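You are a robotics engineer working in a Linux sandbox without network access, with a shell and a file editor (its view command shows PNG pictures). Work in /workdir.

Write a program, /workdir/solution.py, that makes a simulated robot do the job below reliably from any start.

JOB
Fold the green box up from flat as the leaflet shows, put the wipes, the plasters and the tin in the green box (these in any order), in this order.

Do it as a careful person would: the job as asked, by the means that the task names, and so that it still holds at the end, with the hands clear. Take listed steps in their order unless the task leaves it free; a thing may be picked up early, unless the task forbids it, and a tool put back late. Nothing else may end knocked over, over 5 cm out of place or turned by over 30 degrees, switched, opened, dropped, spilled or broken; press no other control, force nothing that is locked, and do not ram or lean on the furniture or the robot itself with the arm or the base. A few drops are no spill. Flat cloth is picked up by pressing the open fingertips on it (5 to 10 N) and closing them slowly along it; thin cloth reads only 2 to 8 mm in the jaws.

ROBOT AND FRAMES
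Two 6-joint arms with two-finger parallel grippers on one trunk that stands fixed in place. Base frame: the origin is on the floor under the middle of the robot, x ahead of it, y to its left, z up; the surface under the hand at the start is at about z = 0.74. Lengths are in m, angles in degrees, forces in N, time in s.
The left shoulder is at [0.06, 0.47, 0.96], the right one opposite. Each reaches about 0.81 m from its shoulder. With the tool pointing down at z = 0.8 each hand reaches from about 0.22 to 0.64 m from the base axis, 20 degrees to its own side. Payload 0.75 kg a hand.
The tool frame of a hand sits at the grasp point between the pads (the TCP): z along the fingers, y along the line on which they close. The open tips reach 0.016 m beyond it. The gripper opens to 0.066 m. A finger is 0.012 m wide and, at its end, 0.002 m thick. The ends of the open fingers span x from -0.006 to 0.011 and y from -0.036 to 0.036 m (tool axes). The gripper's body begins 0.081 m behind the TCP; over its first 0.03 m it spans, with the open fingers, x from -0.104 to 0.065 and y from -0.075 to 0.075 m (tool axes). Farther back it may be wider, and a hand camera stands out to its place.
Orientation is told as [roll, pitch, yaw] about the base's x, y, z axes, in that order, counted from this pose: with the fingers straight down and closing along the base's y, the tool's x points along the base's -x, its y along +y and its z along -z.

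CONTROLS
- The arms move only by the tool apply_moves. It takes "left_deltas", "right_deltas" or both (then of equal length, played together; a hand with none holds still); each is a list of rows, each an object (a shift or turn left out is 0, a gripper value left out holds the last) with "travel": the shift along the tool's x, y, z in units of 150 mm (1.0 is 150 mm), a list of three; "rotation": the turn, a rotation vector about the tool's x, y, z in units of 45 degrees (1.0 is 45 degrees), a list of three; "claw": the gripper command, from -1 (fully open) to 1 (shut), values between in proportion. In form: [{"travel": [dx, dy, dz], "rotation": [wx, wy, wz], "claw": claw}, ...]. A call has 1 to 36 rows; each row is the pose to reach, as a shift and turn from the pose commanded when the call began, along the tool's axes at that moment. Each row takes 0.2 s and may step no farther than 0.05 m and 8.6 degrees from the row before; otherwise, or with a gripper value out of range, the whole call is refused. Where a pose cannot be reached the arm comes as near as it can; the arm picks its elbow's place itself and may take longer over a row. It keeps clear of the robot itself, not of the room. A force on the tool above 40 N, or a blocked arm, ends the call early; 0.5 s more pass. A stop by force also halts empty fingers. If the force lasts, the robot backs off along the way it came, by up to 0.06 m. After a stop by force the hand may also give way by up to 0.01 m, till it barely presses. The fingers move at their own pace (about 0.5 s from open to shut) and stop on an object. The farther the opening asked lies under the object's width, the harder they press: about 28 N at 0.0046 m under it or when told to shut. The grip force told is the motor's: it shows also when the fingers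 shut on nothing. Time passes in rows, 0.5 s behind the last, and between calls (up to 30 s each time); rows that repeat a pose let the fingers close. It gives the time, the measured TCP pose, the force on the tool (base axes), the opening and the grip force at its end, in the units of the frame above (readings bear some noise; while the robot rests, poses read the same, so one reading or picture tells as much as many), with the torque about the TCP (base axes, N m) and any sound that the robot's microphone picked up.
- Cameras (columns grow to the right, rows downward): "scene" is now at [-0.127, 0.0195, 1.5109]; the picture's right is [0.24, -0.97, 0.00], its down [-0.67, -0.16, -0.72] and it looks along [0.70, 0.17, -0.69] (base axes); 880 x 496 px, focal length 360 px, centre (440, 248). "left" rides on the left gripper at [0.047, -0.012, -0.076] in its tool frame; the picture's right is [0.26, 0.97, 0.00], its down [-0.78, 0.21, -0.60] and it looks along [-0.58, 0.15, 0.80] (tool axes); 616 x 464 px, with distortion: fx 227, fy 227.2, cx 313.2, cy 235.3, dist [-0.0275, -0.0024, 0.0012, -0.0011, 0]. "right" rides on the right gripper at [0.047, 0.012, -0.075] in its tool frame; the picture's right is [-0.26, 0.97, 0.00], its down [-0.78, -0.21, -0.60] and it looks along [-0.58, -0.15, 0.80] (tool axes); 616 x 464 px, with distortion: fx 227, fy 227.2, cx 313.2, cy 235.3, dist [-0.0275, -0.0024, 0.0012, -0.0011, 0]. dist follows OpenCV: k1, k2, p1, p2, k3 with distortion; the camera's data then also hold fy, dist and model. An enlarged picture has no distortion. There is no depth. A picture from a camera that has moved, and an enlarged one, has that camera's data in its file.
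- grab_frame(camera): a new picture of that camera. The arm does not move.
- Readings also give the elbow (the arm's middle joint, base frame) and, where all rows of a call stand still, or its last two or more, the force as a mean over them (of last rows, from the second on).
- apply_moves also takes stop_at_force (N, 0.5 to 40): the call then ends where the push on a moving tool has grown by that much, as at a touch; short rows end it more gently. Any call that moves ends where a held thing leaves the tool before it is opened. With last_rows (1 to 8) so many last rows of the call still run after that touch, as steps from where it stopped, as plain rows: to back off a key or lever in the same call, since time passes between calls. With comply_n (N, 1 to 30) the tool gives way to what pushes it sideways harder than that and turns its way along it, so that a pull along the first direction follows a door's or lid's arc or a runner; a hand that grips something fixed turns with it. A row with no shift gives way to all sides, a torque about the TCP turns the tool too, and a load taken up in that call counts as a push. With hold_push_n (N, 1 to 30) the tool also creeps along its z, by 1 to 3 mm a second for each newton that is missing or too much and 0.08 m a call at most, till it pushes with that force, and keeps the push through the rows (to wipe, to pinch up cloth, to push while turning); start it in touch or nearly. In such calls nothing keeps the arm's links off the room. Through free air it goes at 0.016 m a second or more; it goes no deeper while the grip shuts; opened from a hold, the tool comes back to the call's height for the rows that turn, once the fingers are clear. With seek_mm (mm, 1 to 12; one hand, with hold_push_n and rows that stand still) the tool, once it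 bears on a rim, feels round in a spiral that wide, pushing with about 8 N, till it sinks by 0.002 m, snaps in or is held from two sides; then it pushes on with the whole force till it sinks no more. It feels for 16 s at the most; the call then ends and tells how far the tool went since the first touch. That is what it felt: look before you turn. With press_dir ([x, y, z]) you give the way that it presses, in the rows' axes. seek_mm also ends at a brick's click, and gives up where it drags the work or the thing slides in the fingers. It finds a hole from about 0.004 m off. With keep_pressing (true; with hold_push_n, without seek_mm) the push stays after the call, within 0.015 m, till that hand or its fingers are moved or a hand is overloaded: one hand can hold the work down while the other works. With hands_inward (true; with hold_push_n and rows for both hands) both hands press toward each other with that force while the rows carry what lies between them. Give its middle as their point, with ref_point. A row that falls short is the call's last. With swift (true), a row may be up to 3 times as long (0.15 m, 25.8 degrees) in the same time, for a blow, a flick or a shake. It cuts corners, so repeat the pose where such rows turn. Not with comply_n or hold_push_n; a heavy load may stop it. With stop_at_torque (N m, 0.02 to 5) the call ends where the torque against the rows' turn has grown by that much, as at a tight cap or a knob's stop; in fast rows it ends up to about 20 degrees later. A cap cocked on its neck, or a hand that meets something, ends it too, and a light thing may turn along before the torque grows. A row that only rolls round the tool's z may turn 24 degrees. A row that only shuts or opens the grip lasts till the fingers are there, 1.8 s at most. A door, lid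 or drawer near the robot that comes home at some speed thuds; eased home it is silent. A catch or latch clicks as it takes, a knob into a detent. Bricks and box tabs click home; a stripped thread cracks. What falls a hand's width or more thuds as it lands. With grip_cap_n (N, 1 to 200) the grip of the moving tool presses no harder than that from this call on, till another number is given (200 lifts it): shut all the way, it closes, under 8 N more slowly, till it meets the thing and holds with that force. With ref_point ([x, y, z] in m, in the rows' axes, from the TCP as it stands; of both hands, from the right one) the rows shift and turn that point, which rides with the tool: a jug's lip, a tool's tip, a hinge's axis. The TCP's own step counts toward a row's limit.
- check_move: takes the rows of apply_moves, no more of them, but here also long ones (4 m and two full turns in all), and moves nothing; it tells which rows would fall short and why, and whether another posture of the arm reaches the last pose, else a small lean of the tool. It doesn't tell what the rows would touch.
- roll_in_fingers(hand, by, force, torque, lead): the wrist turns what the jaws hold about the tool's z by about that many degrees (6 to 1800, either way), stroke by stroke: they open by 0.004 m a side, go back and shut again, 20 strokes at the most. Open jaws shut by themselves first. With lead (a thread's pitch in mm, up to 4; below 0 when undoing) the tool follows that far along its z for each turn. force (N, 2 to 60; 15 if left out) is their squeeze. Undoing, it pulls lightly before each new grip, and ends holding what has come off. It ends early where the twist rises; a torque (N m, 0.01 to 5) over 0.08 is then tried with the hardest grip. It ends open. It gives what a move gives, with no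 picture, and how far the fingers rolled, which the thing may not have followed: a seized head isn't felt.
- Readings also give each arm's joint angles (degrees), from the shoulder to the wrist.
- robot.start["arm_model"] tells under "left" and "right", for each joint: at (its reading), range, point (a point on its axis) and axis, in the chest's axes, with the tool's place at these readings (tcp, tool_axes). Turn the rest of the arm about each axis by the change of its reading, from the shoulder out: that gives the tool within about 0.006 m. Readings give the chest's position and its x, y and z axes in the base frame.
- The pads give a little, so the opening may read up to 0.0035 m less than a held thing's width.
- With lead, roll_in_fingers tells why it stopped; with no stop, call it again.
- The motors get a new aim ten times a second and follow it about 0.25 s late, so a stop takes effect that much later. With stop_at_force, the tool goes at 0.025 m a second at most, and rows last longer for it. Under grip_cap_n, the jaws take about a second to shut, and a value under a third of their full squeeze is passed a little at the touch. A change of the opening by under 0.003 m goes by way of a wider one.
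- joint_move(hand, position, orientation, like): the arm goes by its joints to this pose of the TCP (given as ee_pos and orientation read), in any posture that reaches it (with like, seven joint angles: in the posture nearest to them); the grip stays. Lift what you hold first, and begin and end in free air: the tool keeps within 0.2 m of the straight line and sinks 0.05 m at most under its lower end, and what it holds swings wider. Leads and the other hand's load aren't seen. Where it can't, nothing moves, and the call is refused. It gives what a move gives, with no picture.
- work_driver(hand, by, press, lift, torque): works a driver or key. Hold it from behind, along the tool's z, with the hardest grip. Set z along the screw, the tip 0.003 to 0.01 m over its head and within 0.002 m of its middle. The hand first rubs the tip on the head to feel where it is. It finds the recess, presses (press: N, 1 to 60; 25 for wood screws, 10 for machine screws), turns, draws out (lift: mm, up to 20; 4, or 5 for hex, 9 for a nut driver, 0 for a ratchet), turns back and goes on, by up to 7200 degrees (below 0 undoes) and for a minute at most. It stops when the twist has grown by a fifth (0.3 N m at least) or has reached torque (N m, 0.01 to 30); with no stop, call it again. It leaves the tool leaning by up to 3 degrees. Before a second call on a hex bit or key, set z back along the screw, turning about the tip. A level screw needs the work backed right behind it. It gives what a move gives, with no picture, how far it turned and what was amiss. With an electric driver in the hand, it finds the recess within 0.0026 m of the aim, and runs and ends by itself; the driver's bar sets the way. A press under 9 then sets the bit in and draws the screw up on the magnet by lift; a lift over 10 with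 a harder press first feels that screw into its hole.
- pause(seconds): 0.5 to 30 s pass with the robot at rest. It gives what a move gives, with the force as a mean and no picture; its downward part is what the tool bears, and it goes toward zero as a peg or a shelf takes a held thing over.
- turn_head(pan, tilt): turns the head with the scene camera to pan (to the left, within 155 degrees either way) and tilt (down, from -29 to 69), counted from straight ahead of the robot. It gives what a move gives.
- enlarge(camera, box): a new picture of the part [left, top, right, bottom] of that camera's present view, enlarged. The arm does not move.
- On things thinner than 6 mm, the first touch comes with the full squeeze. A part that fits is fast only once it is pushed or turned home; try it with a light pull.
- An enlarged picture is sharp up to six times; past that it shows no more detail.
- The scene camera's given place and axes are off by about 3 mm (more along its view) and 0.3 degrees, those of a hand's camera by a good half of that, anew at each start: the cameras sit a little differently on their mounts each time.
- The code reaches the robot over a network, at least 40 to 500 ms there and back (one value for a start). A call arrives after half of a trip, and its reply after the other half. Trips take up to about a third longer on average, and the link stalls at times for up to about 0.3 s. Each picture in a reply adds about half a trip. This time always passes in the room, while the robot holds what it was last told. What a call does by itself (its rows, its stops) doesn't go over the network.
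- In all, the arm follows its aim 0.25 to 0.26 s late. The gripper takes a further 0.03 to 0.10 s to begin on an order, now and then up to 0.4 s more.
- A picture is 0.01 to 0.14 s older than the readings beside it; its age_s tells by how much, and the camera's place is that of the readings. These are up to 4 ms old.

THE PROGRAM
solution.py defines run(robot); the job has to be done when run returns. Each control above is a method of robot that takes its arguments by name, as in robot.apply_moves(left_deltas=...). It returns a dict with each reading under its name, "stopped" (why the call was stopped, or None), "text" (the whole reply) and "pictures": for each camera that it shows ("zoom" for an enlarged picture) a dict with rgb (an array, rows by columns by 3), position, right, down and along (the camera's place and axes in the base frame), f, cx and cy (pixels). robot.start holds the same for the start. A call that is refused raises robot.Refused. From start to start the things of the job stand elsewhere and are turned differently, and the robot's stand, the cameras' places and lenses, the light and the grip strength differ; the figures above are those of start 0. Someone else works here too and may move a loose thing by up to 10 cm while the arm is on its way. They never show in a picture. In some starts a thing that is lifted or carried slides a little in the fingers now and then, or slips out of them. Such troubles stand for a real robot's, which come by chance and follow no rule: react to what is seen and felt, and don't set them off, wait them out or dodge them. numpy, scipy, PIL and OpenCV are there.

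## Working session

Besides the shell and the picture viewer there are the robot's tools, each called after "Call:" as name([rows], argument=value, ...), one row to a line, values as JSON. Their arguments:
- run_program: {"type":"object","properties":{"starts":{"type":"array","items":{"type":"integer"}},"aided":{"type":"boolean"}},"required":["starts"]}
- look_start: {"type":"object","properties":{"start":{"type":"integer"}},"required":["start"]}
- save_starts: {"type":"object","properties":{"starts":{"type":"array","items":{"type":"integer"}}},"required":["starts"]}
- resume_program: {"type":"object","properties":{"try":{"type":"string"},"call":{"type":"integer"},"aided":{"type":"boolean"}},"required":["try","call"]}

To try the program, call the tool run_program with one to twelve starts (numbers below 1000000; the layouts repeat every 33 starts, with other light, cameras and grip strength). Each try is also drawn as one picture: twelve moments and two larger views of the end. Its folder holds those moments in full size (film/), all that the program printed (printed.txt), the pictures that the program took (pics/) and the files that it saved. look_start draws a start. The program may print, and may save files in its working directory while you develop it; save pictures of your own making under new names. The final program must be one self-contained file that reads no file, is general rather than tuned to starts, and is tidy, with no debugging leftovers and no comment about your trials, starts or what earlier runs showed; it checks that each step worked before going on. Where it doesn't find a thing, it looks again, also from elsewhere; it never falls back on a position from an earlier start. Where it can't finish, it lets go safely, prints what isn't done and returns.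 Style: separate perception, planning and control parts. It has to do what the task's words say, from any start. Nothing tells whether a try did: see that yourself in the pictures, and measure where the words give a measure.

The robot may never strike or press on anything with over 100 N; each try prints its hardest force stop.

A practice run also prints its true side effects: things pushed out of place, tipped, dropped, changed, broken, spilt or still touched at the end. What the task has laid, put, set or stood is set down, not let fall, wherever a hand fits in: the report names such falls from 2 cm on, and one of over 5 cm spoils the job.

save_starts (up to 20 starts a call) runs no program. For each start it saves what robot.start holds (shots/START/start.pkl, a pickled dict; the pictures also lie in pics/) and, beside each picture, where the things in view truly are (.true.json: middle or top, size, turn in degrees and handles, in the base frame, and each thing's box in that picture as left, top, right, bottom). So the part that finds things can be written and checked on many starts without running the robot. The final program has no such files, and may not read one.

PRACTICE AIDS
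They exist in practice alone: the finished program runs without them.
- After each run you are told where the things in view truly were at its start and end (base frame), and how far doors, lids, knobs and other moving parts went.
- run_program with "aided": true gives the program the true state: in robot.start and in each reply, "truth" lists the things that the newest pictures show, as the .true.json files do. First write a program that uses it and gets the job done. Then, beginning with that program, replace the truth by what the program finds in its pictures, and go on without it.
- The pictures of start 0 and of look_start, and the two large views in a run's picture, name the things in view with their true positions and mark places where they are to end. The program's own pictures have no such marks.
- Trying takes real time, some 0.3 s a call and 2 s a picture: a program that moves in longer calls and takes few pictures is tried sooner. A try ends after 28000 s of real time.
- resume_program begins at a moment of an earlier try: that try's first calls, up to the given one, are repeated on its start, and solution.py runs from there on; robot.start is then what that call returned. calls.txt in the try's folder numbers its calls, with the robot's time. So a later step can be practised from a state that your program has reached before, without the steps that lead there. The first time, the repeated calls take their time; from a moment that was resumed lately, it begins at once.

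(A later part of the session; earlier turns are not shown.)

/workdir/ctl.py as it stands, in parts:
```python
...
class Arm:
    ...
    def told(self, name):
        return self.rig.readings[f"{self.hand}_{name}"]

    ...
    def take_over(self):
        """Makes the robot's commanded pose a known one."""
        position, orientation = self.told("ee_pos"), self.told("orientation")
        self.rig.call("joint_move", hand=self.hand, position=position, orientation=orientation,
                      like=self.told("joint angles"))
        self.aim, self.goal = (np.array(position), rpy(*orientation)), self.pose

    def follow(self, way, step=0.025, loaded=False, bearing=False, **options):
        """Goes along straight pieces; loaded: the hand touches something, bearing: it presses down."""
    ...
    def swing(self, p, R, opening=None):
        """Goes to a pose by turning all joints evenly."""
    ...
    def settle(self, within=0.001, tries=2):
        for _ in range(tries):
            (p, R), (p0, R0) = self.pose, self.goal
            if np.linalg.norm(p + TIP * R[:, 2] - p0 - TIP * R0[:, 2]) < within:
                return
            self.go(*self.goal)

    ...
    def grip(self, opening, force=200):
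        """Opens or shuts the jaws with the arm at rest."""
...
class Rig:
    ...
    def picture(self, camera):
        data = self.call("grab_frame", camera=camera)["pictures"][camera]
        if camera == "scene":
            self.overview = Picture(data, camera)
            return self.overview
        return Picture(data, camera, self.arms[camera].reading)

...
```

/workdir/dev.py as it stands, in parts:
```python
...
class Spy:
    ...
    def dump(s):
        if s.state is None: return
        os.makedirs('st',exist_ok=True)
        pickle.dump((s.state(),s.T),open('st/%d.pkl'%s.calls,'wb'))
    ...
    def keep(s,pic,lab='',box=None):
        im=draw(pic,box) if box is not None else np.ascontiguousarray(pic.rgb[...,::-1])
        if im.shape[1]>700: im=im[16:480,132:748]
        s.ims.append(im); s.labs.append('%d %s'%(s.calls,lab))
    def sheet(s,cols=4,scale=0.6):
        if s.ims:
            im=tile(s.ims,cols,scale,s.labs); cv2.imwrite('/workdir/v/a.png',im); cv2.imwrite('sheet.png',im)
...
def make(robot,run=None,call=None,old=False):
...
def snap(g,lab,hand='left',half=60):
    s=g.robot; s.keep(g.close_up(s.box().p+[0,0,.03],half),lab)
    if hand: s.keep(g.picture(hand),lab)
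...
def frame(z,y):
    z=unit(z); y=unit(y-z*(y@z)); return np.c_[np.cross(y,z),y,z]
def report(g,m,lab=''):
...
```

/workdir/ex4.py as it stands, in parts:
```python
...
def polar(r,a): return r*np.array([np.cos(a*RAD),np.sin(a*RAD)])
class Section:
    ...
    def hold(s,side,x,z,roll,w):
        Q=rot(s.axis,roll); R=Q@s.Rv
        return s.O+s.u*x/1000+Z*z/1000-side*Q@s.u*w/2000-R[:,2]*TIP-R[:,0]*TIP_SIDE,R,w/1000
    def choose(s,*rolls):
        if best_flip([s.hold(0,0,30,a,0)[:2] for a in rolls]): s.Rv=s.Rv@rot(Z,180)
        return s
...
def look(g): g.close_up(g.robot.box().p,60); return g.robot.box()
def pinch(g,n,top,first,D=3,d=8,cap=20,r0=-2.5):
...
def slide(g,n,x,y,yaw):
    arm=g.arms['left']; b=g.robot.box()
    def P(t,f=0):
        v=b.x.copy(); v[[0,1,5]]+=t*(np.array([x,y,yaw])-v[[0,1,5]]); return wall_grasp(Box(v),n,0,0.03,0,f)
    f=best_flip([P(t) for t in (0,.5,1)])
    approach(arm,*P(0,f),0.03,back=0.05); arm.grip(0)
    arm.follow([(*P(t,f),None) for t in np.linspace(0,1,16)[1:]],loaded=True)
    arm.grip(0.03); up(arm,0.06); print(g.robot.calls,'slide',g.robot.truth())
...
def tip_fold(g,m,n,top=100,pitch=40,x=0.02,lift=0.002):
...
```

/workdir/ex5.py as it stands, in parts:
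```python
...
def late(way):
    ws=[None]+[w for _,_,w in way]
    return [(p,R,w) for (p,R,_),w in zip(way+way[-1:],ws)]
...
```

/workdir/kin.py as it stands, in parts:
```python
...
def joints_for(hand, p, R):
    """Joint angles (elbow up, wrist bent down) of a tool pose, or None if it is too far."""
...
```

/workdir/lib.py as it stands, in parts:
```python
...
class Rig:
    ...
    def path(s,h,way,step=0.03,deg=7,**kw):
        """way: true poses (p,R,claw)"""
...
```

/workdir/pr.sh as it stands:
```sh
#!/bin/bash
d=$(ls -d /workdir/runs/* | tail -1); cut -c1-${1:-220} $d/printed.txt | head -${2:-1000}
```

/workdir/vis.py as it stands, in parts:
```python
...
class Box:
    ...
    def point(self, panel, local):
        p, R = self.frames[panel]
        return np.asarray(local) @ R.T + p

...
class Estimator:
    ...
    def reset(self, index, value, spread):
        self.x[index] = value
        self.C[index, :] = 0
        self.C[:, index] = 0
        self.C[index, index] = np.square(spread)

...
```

Call:
resume_program(try="020_start9", call=260, aided=true)

```text
start 9: the program crashed; ended at 418 s after 3 calls; force stops 0; side effects: none; picture: runs/039_start9/film.png
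truly, at the start (base frame, m): green box middle [0.352, 0.179, 0.741], turned -60.0 degrees; wipes middle [0.447, -0.154, 0.762], turned -46.0 degrees; green box inside top [0.356, 0.181, 0.743], turned -60.0 degrees; plasters middle [0.501, -0.095, 0.759], turned -42.0 degrees; tin middle [0.555, -0.036, 0.761], turned -42.0 degrees; green box front wall middle [0.273, 0.134, 0.741], turned to 0.0 degrees (shut 90.0, open 0.0); green box right front ear middle [0.335, 0.028, 0.741], turned to 0.0 degrees (shut 90.0, open 0.0); green box left outer wall middle [0.289, 0.289, 0.741], turned to 0.0 degrees (shut 90.0, open 0.0); green box left front ear middle [0.214, 0.24, 0.741], turned to 0.0 degrees (shut 90.0, open 0.0); green box right inner wall middle [0.447, 0.012, 0.741], turned to 0.0 degrees (shut 90.0, open 0.0); green box back wall middle [0.431, 0.224, 0.741], turned to 0.0 degrees (shut 90.0, open 0.0); small bamboo board middle [0.504, -0.091, 0.743], turned -42.0 degrees; green box left wall top middle [0.273, 0.317, 0.741], turned to 0.0 degrees (shut 90.0, open 0.0); green box right wall top middle [0.431, 0.04, 0.741], turned to 0.0 degrees (shut 90.0, open 0.0); green box right outer wall middle [0.415, 0.068, 0.741], turned to 0.0 degrees (shut 90.0, open 0.0); green box left back ear middle [0.369, 0.329, 0.741], turned to 0.0 degrees (shut 90.0, open 0.0)
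truly, at the end (base frame, m): green box middle [0.4, 0.275, 0.741], turned -124.0 degrees; wipes middle [0.447, -0.154, 0.762], turned -46.0 degrees; green box inside top [0.403, 0.273, 0.743], turned -124.0 degrees; plasters middle [0.501, -0.095, 0.759], turned -42.0 degrees; tin middle [0.555, -0.036, 0.761], turned -42.0 degrees; green box back wall middle [0.458, 0.237, 0.77], turned to 74.6 degrees (shut 90.0, open 0.0); green box left back ear middle [0.493, 0.337, 0.775], turned to 74.4 degrees (shut 90.0, open 0.0); green box right back ear middle [0.38, 0.167, 0.775], turned to 75.3 degrees (shut 90.0, open 0.0); green box left front ear middle [0.42, 0.383, 0.775], turned to 77.4 degrees (shut 90.0, open 0.0); green box left outer wall middle [0.47, 0.382, 0.742], turned to 0.0 degrees (shut 90.0, open 0.0); green box front wall middle [0.343, 0.313, 0.77], turned to 75.9 degrees (shut 90.0, open 0.0); green box right outer wall middle [0.334, 0.176, 0.762], turned to 43.9 degrees (shut 90.0, open 0.0); green box right front ear middle [0.308, 0.214, 0.775], turned to 74.2 degrees (shut 90.0, open 0.0); green box left wall top middle [0.488, 0.409, 0.742], turned to 0.0 degrees (shut 90.0, open 0.0); green box right wall top middle [0.321, 0.157, 0.784], turned to 1.1 degrees (shut 90.0, open 0.0); green box right inner wall middle [0.309, 0.138, 0.807], turned to 1.2 degrees (shut 90.0, open 0.0)
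truly, parts that move: green box front wall turns from 90 (shut) to 0 (open) degrees: 0 at the start, 0 to 75.9 on the way, 75.9 at the end; green box right front ear turns from 90 (shut) to 0 (open) degrees: 0 at the start, 0 to 74.2 on the way, 74.2 at the end; green box left outer wall turns from 90 (shut) to 0 (open) degrees: 0 at the start, 0 to 0 on the way, 0 at the end; green box left front ear turns from 90 (shut) to 0 (open) degrees: 0 at the start, 0 to 77.4 on the way, 77.4 at the end; green box right inner wall turns from 90 (shut) to 0 (open) degrees: 0 at the start, 0 to 1.2 on the way, 1.2 at the end; green box back wall turns from 90 (shut) to 0 (open) degrees: 0 at the start, 0 to 74.6 on the way, 74.6 at the end; green box left wall top turns from 90 (shut) to 0 (open) degrees: 0 at the start, 0 to 0 on the way, 0 at the end; green box right wall top turns from 90 (shut) to 0 (open) degrees: 0 at the start, 0 to 1.1 on the way, 1.1 at the end
Traceback (most recent call last):
  File "solution.py", line 7, in run
    look(g); erect(g,'F'); look(g); erect(g,'B'); look(g); tuck5(g,'R')
             ~~~~~^^^^^^^
  File "/workdir/ex5.py", line 25, in erect
    arm=g.arms['left']; b=g.robot.box(); a0=b.angle[n]; S=Section(b,n).choose(0)
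                                                          ~~~~~~~~~~~~~~~~~~~^^^
  File "/workdir/ex4.py", line 12, in choose
    if best_flip([s.hold(0,0,30,a,0)[:2] for a in rolls]): s.Rv=s.Rv@rot(Z,180)
       ~~~~~~~~~^^^^^^^^^^^^^^^^^^^^^^^^^^^^^^^^^^^^^^^^^
  File "/workdir/ex3.py", line 7, in best_flip
    qs=np.array(qs); c.append(np.abs(qs[:,5]).max()+(500 if np.abs(np.diff(qs[:,5])).max()>180 else 0))
                                                            ~~~~~~~~~~~~~~~~~~~~~~~~~~~~^^
ValueError: zero-size array to reduction operation maximum which has no identity
```

```bash
cd /workdir && sed -i 's/S=Section(b,n).choose(0)$/S=Section(b,n).choose(0,1)/' ex5.py && grep -n "choose(0,1)" ex5.py | cut -c1-60
```

```text
25:    arm=g.arms['left']; b=g.robot.box(); a0=b.angle[n]; S
```

Call:
resume_program(try="020_start9", call=260, aided=true)

```text
start 9: the program ran to its end; ended at 497 s after 46 calls; force stops 0; side effects: gift right side is still touched; gift right inner is still touched; picture: runs/040_start9/film.png
truly, at the start (base frame, m): green box middle [0.352, 0.179, 0.741], turned -60.0 degrees; wipes middle [0.447, -0.154, 0.762], turned -46.0 degrees; green box inside top [0.356, 0.181, 0.743], turned -60.0 degrees; plasters middle [0.501, -0.095, 0.759], turned -42.0 degrees; tin middle [0.555, -0.036, 0.761], turned -42.0 degrees; green box front wall middle [0.273, 0.134, 0.741], turned to 0.0 degrees (shut 90.0, open 0.0); green box right front ear middle [0.335, 0.028, 0.741], turned to 0.0 degrees (shut 90.0, open 0.0); green box left outer wall middle [0.289, 0.289, 0.741], turned to 0.0 degrees (shut 90.0, open 0.0); green box left front ear middle [0.214, 0.24, 0.741], turned to 0.0 degrees (shut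 90.0, open 0.0); green box right inner wall middle [0.447, 0.012, 0.741], turned to 0.0 degrees (shut 90.0, open 0.0); green box back wall middle [0.431, 0.224, 0.741], turned to 0.0 degrees (shut 90.0, open 0.0); small bamboo board middle [0.504, -0.091, 0.743], turned -42.0 degrees; green box left wall top middle [0.273, 0.317, 0.741], turned to 0.0 degrees (shut 90.0, open 0.0); green box right wall top middle [0.431, 0.04, 0.741], turned to 0.0 degrees (shut 90.0, open 0.0); green box right outer wall middle [0.415, 0.068, 0.741], turned to 0.0 degrees (shut 90.0, open 0.0); green box left back ear middle [0.369, 0.329, 0.741], turned to 0.0 degrees (shut 90.0, open 0.0)
truly, at the end (base frame, m): green box middle [0.4, 0.264, 0.741], turned -124.0 degrees; wipes middle [0.447, -0.154, 0.762], turned -46.0 degrees; green box inside top [0.403, 0.262, 0.743], turned -124.0 degrees; plasters middle [0.501, -0.095, 0.759], turned -42.0 degrees; tin middle [0.555, -0.036, 0.761], turned -42.0 degrees; green box right inner wall middle [0.355, 0.198, 0.78], turned to 97.0 degrees (shut 90.0, open 0.0); green box right wall top middle [0.345, 0.183, 0.802], turned to 51.5 degrees (shut 90.0, open 0.0); green box right outer wall middle [0.344, 0.181, 0.771], turned to 87.8 degrees (shut 90.0, open 0.0); green box right back ear middle [0.378, 0.164, 0.773], turned to 89.1 degrees (shut 90.0, open 0.0); green box right front ear middle [0.315, 0.206, 0.773], turned to 89.1 degrees (shut 90.0, open 0.0); green box back wall middle [0.454, 0.227, 0.77], turned to 82.5 degrees (shut 90.0, open 0.0); green box front wall middle [0.346, 0.3, 0.77], turned to 82.5 degrees (shut 90.0, open 0.0); green box left front ear middle [0.424, 0.369, 0.772], turned to 76.8 degrees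 (shut 90.0, open 0.0); green box left back ear middle [0.49, 0.327, 0.772], turned to 73.7 degrees (shut 90.0, open 0.0); green box left outer wall middle [0.471, 0.369, 0.741], turned to -0.0 degrees (shut 90.0, open 0.0); green box left wall top middle [0.489, 0.396, 0.741], turned to 0.1 degrees (shut 90.0, open 0.0)
truly, parts that move: green box front wall turns from 90 (shut) to 0 (open) degrees: 0 at the start, 0 to 89.1 on the way, 82.5 at the end; green box right front ear turns from 90 (shut) to 0 (open) degrees: 0 at the start, 0 to 98.9 on the way, 89.1 at the end; green box left outer wall turns from 90 (shut) to 0 (open) degrees: 0 at the start, -0.2 to 0.2 on the way, -0 at the end; green box left front ear turns from 90 (shut) to 0 (open) degrees: 0 at the start, 0 to 77.4 on the way, 76.8 at the end; green box right inner wall turns from 90 (shut) to 0 (open) degrees: 0 at the start, 0 to 120.8 on the way, 97 at the end; green box back wall turns from 90 (shut) to 0 (open) degrees: 0 at the start, 0 to 88.1 on the way, 82.5 at the end; green box left wall top turns from 90 (shut) to 0 (open) degrees: 0 at the start, -0.1 to 0.1 on the way, 0.1 at the end; green box right wall top turns from 90 (shut) to 0 (open) degrees: 0 at the start, 0 to 71.6 on the way, 51.5 at the end
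-126.0 0
290 down  A(-37,63 r35 h0.9) B(4,42 r-7 h-18.0) e 1.4 0.9 w46.4 g0 Fz 2.7 oti 85.6 71.0 21.1 ear 90.2 FB 78.7 78.4 c [0.404, 0.274, 0.741] -126.0 0
291 down  A(-38,55 r35 h0.9) B(5,39 r-4 h-22.9) e 0.4 3.7 w46.4 g1 Fz 3.5 oti 87.3 65.9 37.6 ear 91.3 FB 78.7 78.7 c [0.404, 0.274, 0.741] -126.0 0
292 down  A(-31,45 r33 h1.2) B(3,36 r9 h-24.4) e 0.8 3.6 w35.2 g2 Fz 3.7 oti 87.1 60.0 65.2 ear 88.8 FB 78.8 78.9 c [0.404, 0.273, 0.741] -125.0 0
  !! 293 [('stopped in row 3 (left hand)', 'the held thing left the tool; the commanded pose is now the measured one')]
294 down  A(-25,38 r32 h1.4) B(2,35 r18 h-21.6) e 0.4 4.2 w27.0 g2 Fz -0.4 oti 88.2 52.6 90.1 ear 89.1 FB 79.3 79.3 c [0.402, 0.273, 0.742] -125.0 0
295 down  A(-18,37 r29 h0.7) B(2,36 r21 h-17.4) e -0.5 5.6 w19.8 g10 Fz 2.3 oti 88.9 50.7 103.4 ear 89.3 FB 79.7 79.7 c [0.404, 0.272, 0.741] -124.0 0
296 mid  A(-14,35 r29 h0.6) B(1,35 r24 h-13.9) e -1.7 13.1 w15.2 g24 Fz 19.3 oti 89.4 51.6 111.7 ear 89.4 FB 80.4 80.4 c [0.405, 0.271, 0.741] -124.0 0
297 shut  A(-8,33 r28 h0.8) B(1,33 r28 h-7.9) e 1.1 11.4 w8.7 g28 Fz 13.6 oti 90.4 57.5 120.8 ear 90.1 FB 81.6 81.6 c [0.405, 0.271, 0.742] -124.0 0
298 o  A(-18,33 r32 h1.2) B(3,33 r24 h-17.6) e 1.0 11.4 w20.5 g1 Fz 2.2 oti 88.8 54.6 103.4 ear 89.3 FB 82.1 82.0 c [0.402, 0.268, 0.741] -124.0 0
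299 shut  A(-8,33 r28 h1.2) B(0,33 r28 h-6.7) e 0.9 11.4 w7.9 g28 Fz 0.6 oti 90.4 59.4 120.1 ear 90.0 FB 82.2 82.2 c [0.405, 0.271, 0.742] -124.0 0
300 o  A(-18,33 r32 h1.8) B(2,33 r24 h-17.1) e 0.5 11.4 w20.5 g0 Fz 0.8 oti 88.8 54.3 104.0 ear 89.3 FB 82.3 82.3 c [0.402, 0.268, 0.741] -124.0 0
301 shut  A(-8,33 r28 h1.6) B(-0,33 r28 h-6.4) e 1.0 11.4 w8.0 g28 Fz 0.4 oti 90.4 59.6 119.9 ear 90.0 FB 82.4 82.4 c [0.404, 0.271, 0.742] -124.0 0
302 o  A(-18,33 r32 h0.9) B(3,33 r24 h-18.1) e 1.4 11.4 w20.7 g1 Fz 1.0 oti 88.8 53.7 104.3 ear 89.3 FB 82.4 82.3 c [0.402, 0.268, 0.741] -124.0 0
303 shut  A(-8,33 r28 h1.3) B(0,33 r28 h-6.9) e 1.4 11.4 w8.2 g23 Fz 0.8 oti 90.4 60.0 119.5 ear 90.0 FB 82.5 82.4 c [0.404, 0.271, 0.742] -124.0 0
304 o  A(-18,33 r32 h1.5) B(2,33 r24 h-17.1) e 1.5 11.4 w20.2 g0 Fz 0.0 oti 88.8 54.2 104.2 ear 89.3 FB 82.5 82.5 c [0.402, 0.267, 0.741] -124.0 0
305 shut  A(-8,33 r28 h1.2) B(1,33 r28 h-7.0) e 1.0 11.4 w8.2 g25 Fz 2.1 oti 90.4 60.6 119.0 ear 90.0 FB 82.5 82.5 c [0.405, 0.271, 0.742] -124.0 0
306 free  A(-27,29 r42 h1.2) B(3,29 r24 h-24.0) e 1.1 6.7 w30.5 g0 Fz 1.7 oti 87.8 51.5 96.8 ear 89.1 FB 82.5 82.5 c [0.4, 0.264, 0.741] -124.0 0
```

```bash
cd /workdir && ./pr.sh 200 14
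```

```text
272 erect 89.1|2.5/10/1 | [0.4, 0.275, 0.741] -124.0 t0 F=82 B=74.6 LF=77.4 RF=77.6 LB=74.4 RB=75.3 Ro=42.5 Rt=1.1 Ri=1.2
280 erect 88.1|2.3/10/-2 | [0.401, 0.275, 0.741] -124.0 t0 F=81.8 B=80.7 LF=77.4 RF=77.4 LB=74.4 RB=76.3 Ro=42.2 Rt=1.1 Ri=1.2
284 grasp  A(67,62 r26 h-0.8) B(68,61 r26 h1.0) e -1.4 -2.5 w1.8 g30 Fz 0.4 oti 41.3 1.7 2.0 ear 77.0 FB 81.8 80.6 c [0.401, 0.275, 0.742] -124.0 0
285 up  A(-24,82 r26 h-1.4) B(-22,83 r26 h1.1) e 4.1 4.1 w2.5 g11 Fz 8.5 oti 91.2 27.7 16.2 ear 93.8 FB 77.3 76.2 c [0.405, 0.274, 0.741] -125.0 0
286 cock  A(-48,55 r35 h-20.8) B(-30,72 r24 h1.3) e 3.3 2.4 w24.8 g2 Fz 4.5 oti 92.1 52.2 15.0 ear 98.7 FB 77.3 76.5 c [0.405, 0.274, 0.741] -125.0 0
287 closed  A(-35,71 r29 h1.4) B(-35,71 r29 h1.4) e 0.2 1.6 w0.0 g5 Fz 2.6 oti 91.5 58.9 12.3 ear 98.9 FB 77.6 77.4 c [0.405, 0.274, 0.741] -125.0 0
288 open  A(-38,70 r38 h1.2) B(23,70 r-21 h14.3) e -0.5 1.2 w60.2 g0 Fz 1.3 oti 84.6 69.7 13.2 ear 88.2 FB 78.6 78.3 c [0.404, 0.274, 0.741] -125.0 0
289 over  A(-36,69 r36 h1.0) B(5,47 r-9 h-11.8) e 1.3 0.8 w46.2 g1 Fz 0.9 oti 84.9 71.6 11.7 ear 89.1 FB 78.6 78.3 c [0.404, 0.274, 0.741] -126.0 0
290 down  A(-37,63 r35 h0.9) B(4,42 r-7 h-18.0) e 1.4 0.9 w46.4 g0 Fz 2.7 oti 85.6 71.0 21.1 ear 90.2 FB 78.7 78.4 c [0.404, 0.274, 0.741] -126.0 0
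291 down  A(-38,55 r35 h0.9) B(5,39 r-4 h-22.9) e 0.4 3.7 w46.4 g1 Fz 3.5 oti 87.3 65.9 37.6 ear 91.3 FB 78.7 78.7 c [0.404, 0.274, 0.741] -126.0 0
292 down  A(-31,45 r33 h1.2) B(3,36 r9 h-24.4) e 0.8 3.6 w35.2 g2 Fz 3.7 oti 87.1 60.0 65.2 ear 88.8 FB 78.8 78.9 c [0.404, 0.273, 0.741] -125.0 0
  !! 293 [('stopped in row 3 (left hand)', 'the held thing left the tool; the commanded pose is now the measured one')]
294 down  A(-25,38 r32 h1.4) B(2,35 r18 h-21.6) e 0.4 4.2 w27.0 g2 Fz -0.4 oti 88.2 52.6 90.1 ear 89.1 FB 79.3 79.3 c [0.402, 0.273, 0.742] -125.0 0
295 down  A(-18,37 r29 h0.7) B(2,36 r21 h-17.4) e -0.5 5.6 w19.8 g10 Fz 2.3 oti 88.9 50.7 103.4 ear 89.3 FB 79.7 79.7 c [0.404, 0.272, 0.741] -124.0 0
```

```bash
cd /workdir
cat > ex6.py <<'E'
from ex5 import *
def flip_for(hand,poses):
    c=[]
    for f in (0,1):
        qs=[joints_for(hand,p,R@rot(Z,180*f)) for p,R in poses]
        c.append(999 if any(q is None for q in qs) else max(abs(q[5]) for q in qs))
    return int(np.argmin(c))
def hold_pose(b,m,x,z,lean,w):
    sx=-1 if m=='L' else 1; u=b.R[:,0]*sx; O=b.point('base',[sx*0.0983,0,0])
    R=rot(np.cross(u,Z),-lean)@frame(-Z,b.R[:,1])
    if R[:,0]@u<0: R=R@rot(Z,180)
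    return O+u*x/1000+Z*z/1000-R[:,2]*TIP-R[:,0]*TIP_SIDE,R,w/1000
def sync(g,spread=1.0):
    b=g.robot.box(); g.belief.reset(np.arange(18),b.x,np.r_[4e-4,4e-4,3e-4,.1,.1,.3,[.2]*12]*spread); return b
def calib_right(g,m):
    arm=g.arms['right']; b=look(g); arm.take_over()
    for k,(x,z,lean,spin) in enumerate(((40,150,20,0),(20,110,5,50),(30,110,15,-50),(10,90,15,0))):
        p,R,w=hold_pose(b,m,x,z,lean,66); arm.swing(p,R@rot(Z,spin),w)
        pic=g.picture('right'); sync(g); n=g.belief.fit([pic],reaches=(40,40,25,12,8,4,3,3) if k==0 else (15,8,4,3,3))
        print('calib',n,g.belief.x[ARM['right']],joints_for('right',p,R@rot(Z,spin))); g.robot.keep(pic,'cal',g.belief.box); arm.goal=arm.pose
def hold_report(g,m,lab):
    b=g.robot.box(); arm=g.arms['right']; p,R=arm.pose; sx=-1 if m=='L' else 1
    q=b.R.T@(p+R[:,2]*TIP+R[:,0]*TIP_SIDE-b.point('base',[sx*0.0983,0,0]))*1000
    print(g.robot.calls,lab,'tip %.1f %.1f %.1f'%(q[0]*sx,q[1],q[2]),'w%.1f g%.0f'%(arm.width*1000,arm.told('grip_force')),arm.told('wrist_force'),'FB',b.angle['F'],b.angle['B'],'ears',b.angle[m+'F'],b.angle[m+'B'],'tilt',g.robot.T['green box']['tilt'])
def hold_ears(g,m,lean=15):
    arm=g.arms['right']; b=look(g); sx=-1 if m=='L' else 1; O=b.point('base',[sx*0.0983,0,0])
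    P=np.array([b.R.T@(b.point(m+n,[sx*0.139,sy*0.109,0])-O)*1000 for n,sy in (('F',-1),('B',1))]); print(P)
    x=sx*P[:,0].mean(); z=P[:,2].mean()
    arm.swing(*hold_pose(b,m,x,z+30,lean,66)); arm.go(*hold_pose(b,m,x,z+9,lean,60)); arm.settle(); hold_report(g,m,'above')
    for dz,w in ((2,60),(-2,56),(-5,50),(-8,44),(-11,38),(-14,33)):
        arm.go(*hold_pose(b,m,x,z+dz,lean,w),bearing=True); hold_report(g,m,(dz,w))
E
cat > solution.py <<'E'
import os,sys
sys.path.insert(0,"/workdir")
from ex6 import *
def run(robot):
    spy,g=make(robot,'040_start9',280); arm=g.arms['left']
    try:
        look(g); slide(g,'B',0.385,0.19,-116); p,R=arm.goal; arm.go(p+[0,0.15,0.08],R)
        g.picture('scene'); calib_right(g,'R'); hold_ears(g,'R'); snap(g,'hold','right')
    except Interrupted as e: print('INT',str(e)[:100]); snap(g,'int')
    finally: spy.dump(); spy.sheet(3,0.9)
E
```

```text
(no output)
```

Call:
resume_program(try="040_start9", call=280, aided=true)

```text
start 9: the program ran to its end; ended at 473 s after 18 calls; force stops 0; side effects: none; picture: runs/041_start9/film.png
truly, at the start (base frame, m): green box middle [0.352, 0.179, 0.741], turned -60.0 degrees; wipes middle [0.447, -0.154, 0.762], turned -46.0 degrees; green box inside top [0.356, 0.181, 0.743], turned -60.0 degrees; plasters middle [0.501, -0.095, 0.759], turned -42.0 degrees; tin middle [0.555, -0.036, 0.761], turned -42.0 degrees; green box front wall middle [0.273, 0.134, 0.741], turned to 0.0 degrees (shut 90.0, open 0.0); green box right front ear middle [0.335, 0.028, 0.741], turned to 0.0 degrees (shut 90.0, open 0.0); green box left outer wall middle [0.289, 0.289, 0.741], turned to 0.0 degrees (shut 90.0, open 0.0); green box left front ear middle [0.214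, 0.24, 0.741], turned to 0.0 degrees (shut 90.0, open 0.0); green box right inner wall middle [0.447, 0.012, 0.741], turned to 0.0 degrees (shut 90.0, open 0.0); green box back wall middle [0.431, 0.224, 0.741], turned to 0.0 degrees (shut 90.0, open 0.0); small bamboo board middle [0.504, -0.091, 0.743], turned -42.0 degrees; green box left wall top middle [0.273, 0.317, 0.741], turned to 0.0 degrees (shut 90.0, open 0.0); green box right wall top middle [0.431, 0.04, 0.741], turned to 0.0 degrees (shut 90.0, open 0.0); green box right outer wall middle [0.415, 0.068, 0.741], turned to 0.0 degrees (shut 90.0, open 0.0); green box left back ear middle [0.369, 0.329, 0.741], turned to 0.0 degrees (shut 90.0, open 0.0)
truly, at the end (base frame, m): green box middle [0.386, 0.191, 0.741], turned -116.0 degrees; wipes middle [0.447, -0.154, 0.762], turned -46.0 degrees; green box inside top [0.39, 0.189, 0.743], turned -116.0 degrees; plasters middle [0.501, -0.095, 0.759], turned -42.0 degrees; tin middle [0.555, -0.036, 0.761], turned -42.0 degrees; green box right inner wall middle [0.313, 0.04, 0.804], turned to 1.2 degrees (shut 90.0, open 0.0); green box right wall top middle [0.323, 0.061, 0.782], turned to 1.1 degrees (shut 90.0, open 0.0); green box right front ear middle [0.307, 0.117, 0.773], turned to 77.1 degrees (shut 90.0, open 0.0); green box right back ear middle [0.378, 0.082, 0.773], turned to 76.0 degrees (shut 90.0, open 0.0); green box right outer wall middle [0.334, 0.083, 0.761], turned to 41.7 degrees (shut 90.0, open 0.0); green box left back ear middle [0.467, 0.265, 0.773], turned to 74.4 degrees (shut 90.0, open 0.0); green box left front ear middle [0.395, 0.299, 0.773], turned to 77.4 degrees (shut 90.0, open 0.0); green box left outer wall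 middle [0.442, 0.306, 0.742], turned to 0.3 degrees (shut 90.0, open 0.0); green box left wall top middle [0.456, 0.335, 0.742], turned to -0.1 degrees (shut 90.0, open 0.0); green box left inner wall middle [0.47, 0.363, 0.742], turned to -0.0 degrees (shut 90.0, open 0.0); green box front wall middle [0.327, 0.219, 0.77], turned to 81.7 degrees (shut 90.0, open 0.0)
truly, parts that move: green box front wall turns from 90 (shut) to 0 (open) degrees: 0 at the start, 0 to 89.1 on the way, 81.7 at the end; green box right front ear turns from 90 (shut) to 0 (open) degrees: 0 at the start, 0 to 85.2 on the way, 77.1 at the end; green box left outer wall turns from 90 (shut) to 0 (open) degrees: 0 at the start, -0.2 to 0.3 on the way, 0.3 at the end; green box left front ear turns from 90 (shut) to 0 (open) degrees: 0 at the start, 0 to 77.4 on the way, 77.4 at the end; green box right inner wall turns from 90 (shut) to 0 (open) degrees: 0 at the start, 0 to 1.2 on the way, 1.2 at the end; green box back wall turns from 90 (shut) to 0 (open) degrees: 0 at the start, 0 to 88.1 on the way, 80.7 at the end; green box left wall top turns from 90 (shut) to 0 (open) degrees: 0 at the start, -0.1 to 0 on the way, -0.1 at the end; green box right wall top turns from 90 (shut) to 0 (open) degrees: 0 at the start, 0 to 1.1 on the way, 1.1 at the end
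290 slide | [0.386, 0.191, 0.741] -116.0 t0 F=81.7 B=80.7 LF=77.4 RF=77.1 LB=74.4 RB=76 Ro=41.7 Rt=1.1 Ri=1.2
calib [146] [ 0.16   -0.2337 -0.0721  0.3557 -1.4758 -1.2184 -0.0031 -0.003   0.0006  0.0529 -0.0248  0.0576] [63.6484 38.8045 62.8193  0.1412 58.3767 -0.4044]
INT out of reach
```

```bash
cd /workdir && sed -i 's/((40,150,20,0),(20,110,5,50),(30,110,15,-50),(10,90,15,0))/((40,150,20,0),(30,120,30,50),(30,120,22,-50),(20,100,20,0))/' ex6.py && cat > solution.py <<'E'
import os,sys
sys.path.insert(0,"/workdir")
from ex6 import *
def run(robot):
    spy,g=make(robot,'041_start9',291); arm=g.arms['left']
    try:
        calib_right(g,'R'); hold_ears(g,'R',18); snap(g,'hold','right')
    except Interrupted as e: print('INT',str(e)[:100]); snap(g,'int')
    finally: spy.dump(); spy.sheet(3,0.9)
E
sed -n 1,30p runs/041_start9/calls.txt | cut -c1-100 | tail -22
```

```text
9 16.8 s grab_frame
10 17.2 s enlarge
11 19.1 s apply_moves
12 20.5 s apply_moves
13 21.4 s apply_moves
14 22.4 s apply_moves
15 23.4 s apply_moves
16 24.3 s apply_moves
17 27.1 s apply_moves
18 28.3 s apply_moves
19 29.6 s apply_moves
20 31.0 s apply_moves
21 32.0 s apply_moves
22 32.9 s apply_moves
23 33.9 s apply_moves
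24 34.8 s apply_moves
25 35.8 s apply_moves
26 37.4 s apply_moves
27 38.9 s apply_moves
28 41.0 s apply_moves
29 42.4 s apply_moves
30 44.0 s apply_moves
```

Call:
resume_program(try="041_start9", call=291, aided=true)

```text
start 9: the program ran to its end; ended at 495 s after 24 calls; force stops 0; side effects: gift right front ear is still touched; gift right back ear is still touched; picture: runs/042_start9/film.png
truly, at the start (base frame, m): green box middle [0.352, 0.179, 0.741], turned -60.0 degrees; wipes middle [0.447, -0.154, 0.762], turned -46.0 degrees; green box inside top [0.356, 0.181, 0.743], turned -60.0 degrees; plasters middle [0.501, -0.095, 0.759], turned -42.0 degrees; tin middle [0.555, -0.036, 0.761], turned -42.0 degrees; green box front wall middle [0.273, 0.134, 0.741], turned to 0.0 degrees (shut 90.0, open 0.0); green box right front ear middle [0.335, 0.028, 0.741], turned to 0.0 degrees (shut 90.0, open 0.0); green box left outer wall middle [0.289, 0.289, 0.741], turned to 0.0 degrees (shut 90.0, open 0.0); green box left front ear middle [0.214, 0.24, 0.741], turned to 0.0 degrees (shut 90.0, open 0.0); green box right inner wall middle [0.447, 0.012, 0.741], turned to 0.0 degrees (shut 90.0, open 0.0); green box back wall middle [0.431, 0.224, 0.741], turned to 0.0 degrees (shut 90.0, open 0.0); small bamboo board middle [0.504, -0.091, 0.743], turned -42.0 degrees; green box left wall top middle [0.273, 0.317, 0.741], turned to 0.0 degrees (shut 90.0, open 0.0); green box right wall top middle [0.431, 0.04, 0.741], turned to 0.0 degrees (shut 90.0, open 0.0); green box right outer wall middle [0.415, 0.068, 0.741], turned to 0.0 degrees (shut 90.0, open 0.0); green box left back ear middle [0.369, 0.329, 0.741], turned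 to 0.0 degrees (shut 90.0, open 0.0)
truly, at the end (base frame, m): green box middle [0.386, 0.191, 0.743], turned -116.0 degrees; wipes middle [0.447, -0.154, 0.762], turned -46.0 degrees; green box inside top [0.39, 0.189, 0.744], turned -116.0 degrees; plasters middle [0.501, -0.095, 0.759], turned -42.0 degrees; tin middle [0.555, -0.036, 0.761], turned -42.0 degrees; green box right back ear middle [0.374, 0.088, 0.769], turned to 84.2 degrees (shut 90.0, open 0.0); green box right front ear middle [0.312, 0.118, 0.769], turned to 83.7 degrees (shut 90.0, open 0.0); green box right outer wall middle [0.332, 0.08, 0.756], turned to 30.2 degrees (shut 90.0, open 0.0); green box right wall top middle [0.32, 0.054, 0.772], turned to 1.0 degrees (shut 90.0, open 0.0); green box right inner wall middle [0.308, 0.03, 0.789], turned to 1.1 degrees (shut 90.0, open 0.0); green box back wall middle [0.441, 0.164, 0.772], turned to 89.7 degrees (shut 90.0, open 0.0); green box front wall middle [0.33, 0.217, 0.772], turned to 89.4 degrees (shut 90.0, open 0.0); green box left back ear middle [0.462, 0.267, 0.772], turned to 74.4 degrees (shut 90.0, open 0.0); green box left front ear middle [0.398, 0.297, 0.772], turned to 77.4 degrees (shut 90.0, open 0.0); green box left outer wall middle [0.442, 0.306, 0.744], turned to 0.1 degrees (shut 90.0, open 0.0); green box left wall top middle [0.456, 0.335, 0.745], turned to -0.1 degrees (shut 90.0, open 0.0)
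truly, parts that move: green box front wall turns from 90 (shut) to 0 (open) degrees: 0 at the start, 0 to 89.4 on the way, 89.4 at the end; green box right front ear turns from 90 (shut) to 0 (open) degrees: 0 at the start, 0 to 83.7 on the way, 83.7 at the end; green box left outer wall turns from 90 (shut) to 0 (open) degrees: 0 at the start, 0 to 0.3 on the way, 0.1 at the end; green box left front ear turns from 90 (shut) to 0 (open) degrees: 0 at the start, 0 to 77.4 on the way, 77.4 at the end; green box right inner wall turns from 90 (shut) to 0 (open) degrees: 0 at the start, 0 to 1.2 on the way, 1.1 at the end; green box back wall turns from 90 (shut) to 0 (open) degrees: 0 at the start, 0 to 89.7 on the way, 89.7 at the end; green box left wall top turns from 90 (shut) to 0 (open) degrees: 0 at the start, -0.1 to 0 on the way, -0.1 at the end; green box right wall top turns from 90 (shut) to 0 (open) degrees: 0 at the start, 0 to 1.1 on the way, 1 at the end
calib [146] [ 0.1602 -0.2461 -0.0764  0.3608 -1.4572 -1.2044 -0.0032 -0.003   0.0007  0.0557 -0.0262  0.0577] [63.6484 38.8045 62.8193  0.1412 58.3767 -0.4044]
calib [118] [ 0.2709 -0.1764  0.0753  0.2089 -1.7936 -1.0233 -0.0037 -0.0031  0.0022  0.0685  0.0353  0.0975] [63.6314 36.5819 75.8927  0.3026 37.5263 49.4408]
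calib [126] [ 0.2295 -0.1531  0.0926  0.2806 -1.888  -1.1255 -0.0037 -0.0028  0.0026  0.0418  0.0004  0.0826] [ 63.6504  41.3083  64.6683   0.1662  52.0238 -50.4264]
calib [126] [ 0.2244 -0.1321  0.0901  0.2972 -1.9251 -1.1454 -0.0037 -0.0028  0.0027  0.0397  0.007   0.0808] [63.6612 46.4518 58.5115  0.1414 55.0371 -0.3993]
[[  6.523  -25.9167  53.1938]
 [  7.3446  27.0443  53.775 ]]
307 above tip 7.1 0.1 62.3 w60.2 g0 [1.0, 3.5, -1.8] FB 81.7 80.7 ears 77.1 76.0 tilt 0
308 (2, 60) tip 5.0 -0.7 59.5 w60.4 g0 [-1.3, -1.7, 5.8] FB 81.8 81.5 ears 77.0 76.6 tilt 0
309 (-2, 56) tip 3.2 -0.8 58.6 w55.2 g0 [0.3, -0.2, 9.6] FB 82.3 82.7 ears 79.5 79.8 tilt 0
310 (-5, 50) tip 2.9 -0.7 56.8 w49.3 g0 [-3.5, -3.9, 9.4] FB 84.7 85.0 ears 80.1 80.2 tilt 0
311 (-8, 44) tip 3.8 -0.5 55.1 w43.7 g0 [-1.1, -2.5, 9.8] FB 86.7 87.0 ears 80.4 80.9 tilt 1
312 (-11, 38) tip 1.9 -0.8 53.1 w36.5 g0 [-0.4, -0.1, 9.8] FB 88.1 88.5 ears 83.2 83.7 tilt 0
313 (-14, 33) tip 2.2 -0.0 52.0 w33.4 g0 [-0.9, -2.5, 10.9] FB 89.4 89.7 ears 83.7 84.1 tilt 1
```

```bash
cd /workdir
cat >> ex6.py <<'E'
def end_roll(g,m,first=0,last=9):
    arm=g.arms['left']; b=look(g); S=Section(b,m).choose(-28,0,42); S.O[2]=TABLE_Z+CARD/2
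    def run(lab,way,**kw): arm.follow(way,**{'loaded':True,**kw}); report(g,m,lab)
    def nip(top,D,d,cap,r0=-2.5):
        x=64.9-D
        arm.go(*S.hold(-1,x,8,r0,66)); arm.settle()
        run('press',[S.hold(-1,x,1.4-d,r0,66)],bearing=True,step=0.004)
        run('nip',[(*S.hold(-1,x,1.4-d,r0,60)[:2],0.045)],bearing=True,grip_cap_n=cap); w=max(arm.width*1000,56)
        run('roll',[(*S.hold(-1,x,1.4-d,a,w)[:2],None) for a in np.linspace(r0,top,15)[1:]],bearing=True)
        run('off',[(*S.hold(-1,x,5,top,w)[:2],None),S.hold(-1,x,8,top,66),S.hold(-1,x,8,top,66)])
    if first<=0<last:
        arm.swing(*S.hold(-1,62,70,0,66)); nip(42,3,6,20)
    if first<=1<last: nip(45,4,5,12)
    if first<=2<last:
        x=55; z=-1.6
        arm.go(*S.hold(-1,x,8,0,66)); arm.settle(); run('down',[S.hold(-1,x,z,1,66)],bearing=True,step=0.004)
        run('close',late(S.seg(-1,(x,z,1,66),(x,z,5,30),(x,z,20,8))),bearing=True,grip_cap_n=20)
        run('ease',[S.hold(0,57,4,20,8)]); arm.grip(0,20); report(g,m,'grasp')
    if first<=3<last:
        P=lambda o:S.hold(0,*(polar(58,o)+polar(4,110)),20-12*o/92,0)
        for o0,o1 in((0,30),(30,60),(60,94),(94,55)): run('o%d'%o1,[P(o) for o in np.linspace(o0,o1,8)[1:]])
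        arm.grip(0.03); p,R=arm.goal; arm.go(p-R[:,2]*0.08,R); report(g,m,'left'); snap(g,'swept')
    if first<=4<last:
        b=look(g); q=(b.point(m+'i',[(-1 if m=='L' else 1)*(0.1632+0.038),0,0])-S.O)*1000; x,z=q@S.u,q[2]; print('flap',x,z)
        arm.go(*S.hold(-1,x+28,z+45,-10,66)); arm.go(*S.hold(-1,x+28,z,-10,66))
        run('p1',S.seg(-1,(x+28,z,-10,66),(-6,86,-10,66)))
        run('p2',S.seg(-1,(-6,86,-10,66),(-32,76,-18,66),(-38,69,-26,66)))
    if first<=5<last:
        run('over',late(S.seg(-1,(-38,69,-26,66),(-38,68,-28,46))))
        keys=[(-38,68,-28,46)]
        for psi,roll in ((180,-26),(200,-20),(220,-14),(240,-8),(255,-3)):
            x,z=np.array([-7,60])+polar(32,psi); keys.append((x,z,roll,(2.5-x)/np.cos(roll*RAD)))
        for k in range(5): run('down',S.seg(-1,*keys[k:k+2]),grip_cap_n=30)
        run('mid',[S.hold(0,-3.5,24,0,12)]); arm.grip(0,30); report(g,m,'shut')
        arm.grip(0.03); report(g,m,'open')
E
cat > solution.py <<'E'
import os,sys
sys.path.insert(0,"/workdir")
from ex6 import *
def run(robot):
    spy,g=make(robot,'042_start9',313); arm=g.arms['left']
    try:
        end_roll(g,'L'); snap(g,'end')
    except Interrupted as e: print('INT',str(e)[:100]); report(g,'L'); snap(g,'int')
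    finally: spy.dump(); spy.sheet(2,1)
E
```

```text
(no output)
```

Call:
resume_program(try="042_start9", call=313, aided=true)

```text
start 9: the program ran to its end; ended at 570 s after 47 calls; force stops 0; side effects: none; picture: runs/043_start9/film.png
truly, at the start (base frame, m): green box middle [0.352, 0.179, 0.741], turned -60.0 degrees; wipes middle [0.447, -0.154, 0.762], turned -46.0 degrees; green box inside top [0.356, 0.181, 0.743], turned -60.0 degrees; plasters middle [0.501, -0.095, 0.759], turned -42.0 degrees; tin middle [0.555, -0.036, 0.761], turned -42.0 degrees; green box front wall middle [0.273, 0.134, 0.741], turned to 0.0 degrees (shut 90.0, open 0.0); green box right front ear middle [0.335, 0.028, 0.741], turned to 0.0 degrees (shut 90.0, open 0.0); green box left outer wall middle [0.289, 0.289, 0.741], turned to 0.0 degrees (shut 90.0, open 0.0); green box left front ear middle [0.214, 0.24, 0.741], turned to 0.0 degrees (shut 90.0, open 0.0); green box right inner wall middle [0.447, 0.012, 0.741], turned to 0.0 degrees (shut 90.0, open 0.0); green box back wall middle [0.431, 0.224, 0.741], turned to 0.0 degrees (shut 90.0, open 0.0); small bamboo board middle [0.504, -0.091, 0.743], turned -42.0 degrees; green box left wall top middle [0.273, 0.317, 0.741], turned to 0.0 degrees (shut 90.0, open 0.0); green box right wall top middle [0.431, 0.04, 0.741], turned to 0.0 degrees (shut 90.0, open 0.0); green box right outer wall middle [0.415, 0.068, 0.741], turned to 0.0 degrees (shut 90.0, open 0.0); green box left back ear middle [0.369, 0.329, 0.741], turned to 0.0 degrees (shut 90.0, open 0.0)
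truly, at the end (base frame, m): green box middle [0.364, 0.142, 0.741], turned -116.0 degrees; wipes middle [0.447, -0.154, 0.762], turned -46.0 degrees; green box inside top [0.368, 0.14, 0.743], turned -116.0 degrees; plasters middle [0.501, -0.095, 0.759], turned -42.0 degrees; tin middle [0.555, -0.036, 0.761], turned -42.0 degrees; green box left inner wall middle [0.444, 0.303, 0.765], turned to 51.7 degrees (shut 90.0, open 0.0); green box left wall top middle [0.435, 0.285, 0.742], turned to 1.2 degrees (shut 90.0, open 0.0); green box left outer wall middle [0.421, 0.256, 0.742], turned to 0.5 degrees (shut 90.0, open 0.0); green box left back ear middle [0.445, 0.216, 0.773], turned to 74.6 degrees (shut 90.0, open 0.0); green box right back ear middle [0.355, 0.033, 0.773], turned to 75.3 degrees (shut 90.0, open 0.0); green box right front ear middle [0.284, 0.068, 0.773], turned to 74.8 degrees (shut 90.0, open 0.0); green box left front ear middle [0.374, 0.249, 0.773], turned to 77.6 degrees (shut 90.0, open 0.0); green box right outer wall middle [0.31, 0.033, 0.759], turned to 36.7 degrees (shut 90.0, open 0.0); green box back wall middle [0.424, 0.112, 0.77], turned to 80.7 degrees (shut 90.0, open 0.0); green box front wall middle [0.305, 0.171, 0.77], turned to 81.7 degrees (shut 90.0, open 0.0); green box right wall top middle [0.299, 0.009, 0.778], turned to 1.0 degrees (shut 90.0, open 0.0)
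truly, parts that move: green box front wall turns from 90 (shut) to 0 (open) degrees: 0 at the start, 0 to 89.4 on the way, 81.7 at the end; green box right front ear turns from 90 (shut) to 0 (open) degrees: 0 at the start, 0 to 102.3 on the way, 74.8 at the end; green box left outer wall turns from 90 (shut) to 0 (open) degrees: 0 at the start, -2.5 to 7.1 on the way, 0.5 at the end; green box left front ear turns from 90 (shut) to 0 (open) degrees: 0 at the start, 0 to 103 on the way, 77.6 at the end; green box right inner wall turns from 90 (shut) to 0 (open) degrees: 0 at the start, 0 to 1.2 on the way, 1 at the end; green box back wall turns from 90 (shut) to 0 (open) degrees: 0 at the start, 0 to 90.9 on the way, 80.7 at the end; green box left wall top turns from 90 (shut) to 0 (open) degrees: 0 at the start, -0.1 to 11.1 on the way, 1.2 at the end; green box right wall top turns from 90 (shut) to 0 (open) degrees: 0 at the start, 0 to 1.1 on the way, 1 at the end
0.1 oti 1.2 11.1 97.1 ear 77.7 FB 89.4 90.9 c [0.386, 0.19, 0.741] -116.0 0
337 o30  A(61,33 r25 h1.6) B(63,34 r25 h3.6) e 10.6 0.5 w2.0 g19 Fz -1.5 oti 6.7 9.0 85.9 ear 77.7 FB 89.4 90.8 c [0.385, 0.189, 0.75] -116.0 5
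338 o60  A(58,55 r46 h-2.8) B(60,56 r47 h-0.5) e 24.8 1.4 w2.4 g19 Fz -1.2 oti 7.1 8.9 78.4 ear 77.7 FB 89.4 90.8 c [0.384, 0.185, 0.758] -116.0 10
339 o94  A(58,63 r55 h-10.3) B(60,63 r56 h-8.3) e 0.1 1.4 w2.0 g19 Fz -1.4 oti 5.5 5.8 74.3 ear 77.7 FB 82.1 80.7 c [0.359, 0.132, 0.762] -116.0 12
340 o55  A(59,51 r44 h-2.8) B(61,51 r45 h-0.8) e -1.4 -0.2 w2.0 g19 Fz 1.0 oti 5.3 5.9 81.7 ear 77.7 FB 81.9 80.7 c [0.375, 0.163, 0.758] -116.0 9
342 left  A(49,127 r92 h-88.3) B(78,134 r115 h-68.9) e -0.4 1.0 w29.9 g0 Fz -0.7 oti 0.2 1.2 51.8 ear 77.6 FB 81.8 80.7 c [0.366, 0.145, 0.741] -116.0 0
flap 37.54853460169101 30.79883190738808
348 p1  A(48,85 r58 h-64.2) B(112,74 r87 h-5.5) e -0.1 -0.6 w65.7 g0 Fz -2.8 oti 0.5 1.2 51.7 ear 77.6 FB 81.7 80.7 c [0.364, 0.142, 0.741] -116.0 0
349 p2  A(15,68 r25 h-80.0) B(75,39 r37 h-15.4) e -0.4 -0.6 w65.7 g0 Fz 0.7 oti 0.5 1.2 51.7 ear 77.6 FB 81.7 80.7 c [0.364, 0.142, 0.741] -116.0 0
350 over  A(15,68 r24 h-80.1) B(56,46 r31 h-34.5) e -0.8 -0.3 w46.1 g0 Fz 0.2 oti 0.5 1.2 51.7 ear 77.6 FB 81.7 80.7 c [0.364, 0.142, 0.741] -116.0 0
351 down  A(14,59 r16 h-75.8) B(55,39 r25 h-30.5) e -0.9 -1.0 w46.1 g0 Fz 1.6 oti 0.5 1.2 51.7 ear 77.6 FB 81.7 80.7 c [0.364, 0.142, 0.741] -116.0 0
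352 down  A(16,48 r9 h-67.7) B(55,34 r21 h-27.5) e -0.8 -0.8 w41.9 g0 Fz -0.8 oti 0.5 1.2 51.7 ear 77.6 FB 81.7 80.7 c [0.364, 0.142, 0.741] -116.0 0
353 down  A(20,39 r4 h-58.8) B(57,30 r19 h-23.8) e -0.7 -0.8 w37.9 g0 Fz -1.4 oti 0.5 1.2 51.7 ear 77.6 FB 81.7 80.7 c [0.364, 0.142, 0.741] -116.0 0
354 down  A(31,32 r5 h-46.1) B(56,28 r17 h-23.4) e -0.0 -0.4 w25.8 g0 Fz -0.5 oti 0.5 1.2 51.7 ear 77.6 FB 81.7 80.7 c [0.364, 0.142, 0.741] -116.0 0
355 down  A(38,28 r6 h-38.4) B(55,27 r16 h-23.6) e -0.9 -0.8 w17.8 g0 Fz -0.7 oti 0.5 1.2 51.7 ear 77.6 FB 81.7 80.7 c [0.364, 0.142, 0.741] -116.0 0
356 mid  A(43,24 r6 h-31.1) B(55,24 r13 h-21.7) e -1.0 -0.2 w11.7 g0 Fz 1.2 oti 0.5 1.2 51.7 ear 77.6 FB 81.7 80.7 c [0.364, 0.142, 0.741] -116.0 0
357 shut  A(49,23 r9 h-26.2) B(49,23 r9 h-26.1) e -0.9 -0.5 w0.2 g25 Fz 1.0 oti 0.5 1.2 51.7 ear 77.6 FB 81.7 80.7 c [0.364, 0.142, 0.741] -116.0 0
358 open  A(34,23 r-0 h-38.1) B(64,23 r18 h-14.1) e -1.0 -0.6 w29.8 g0 Fz 0.8 oti 0.5 1.2 51.7 ear 77.6 FB 81.7 80.7 c [0.364, 0.142, 0.741] -116.0 0
```

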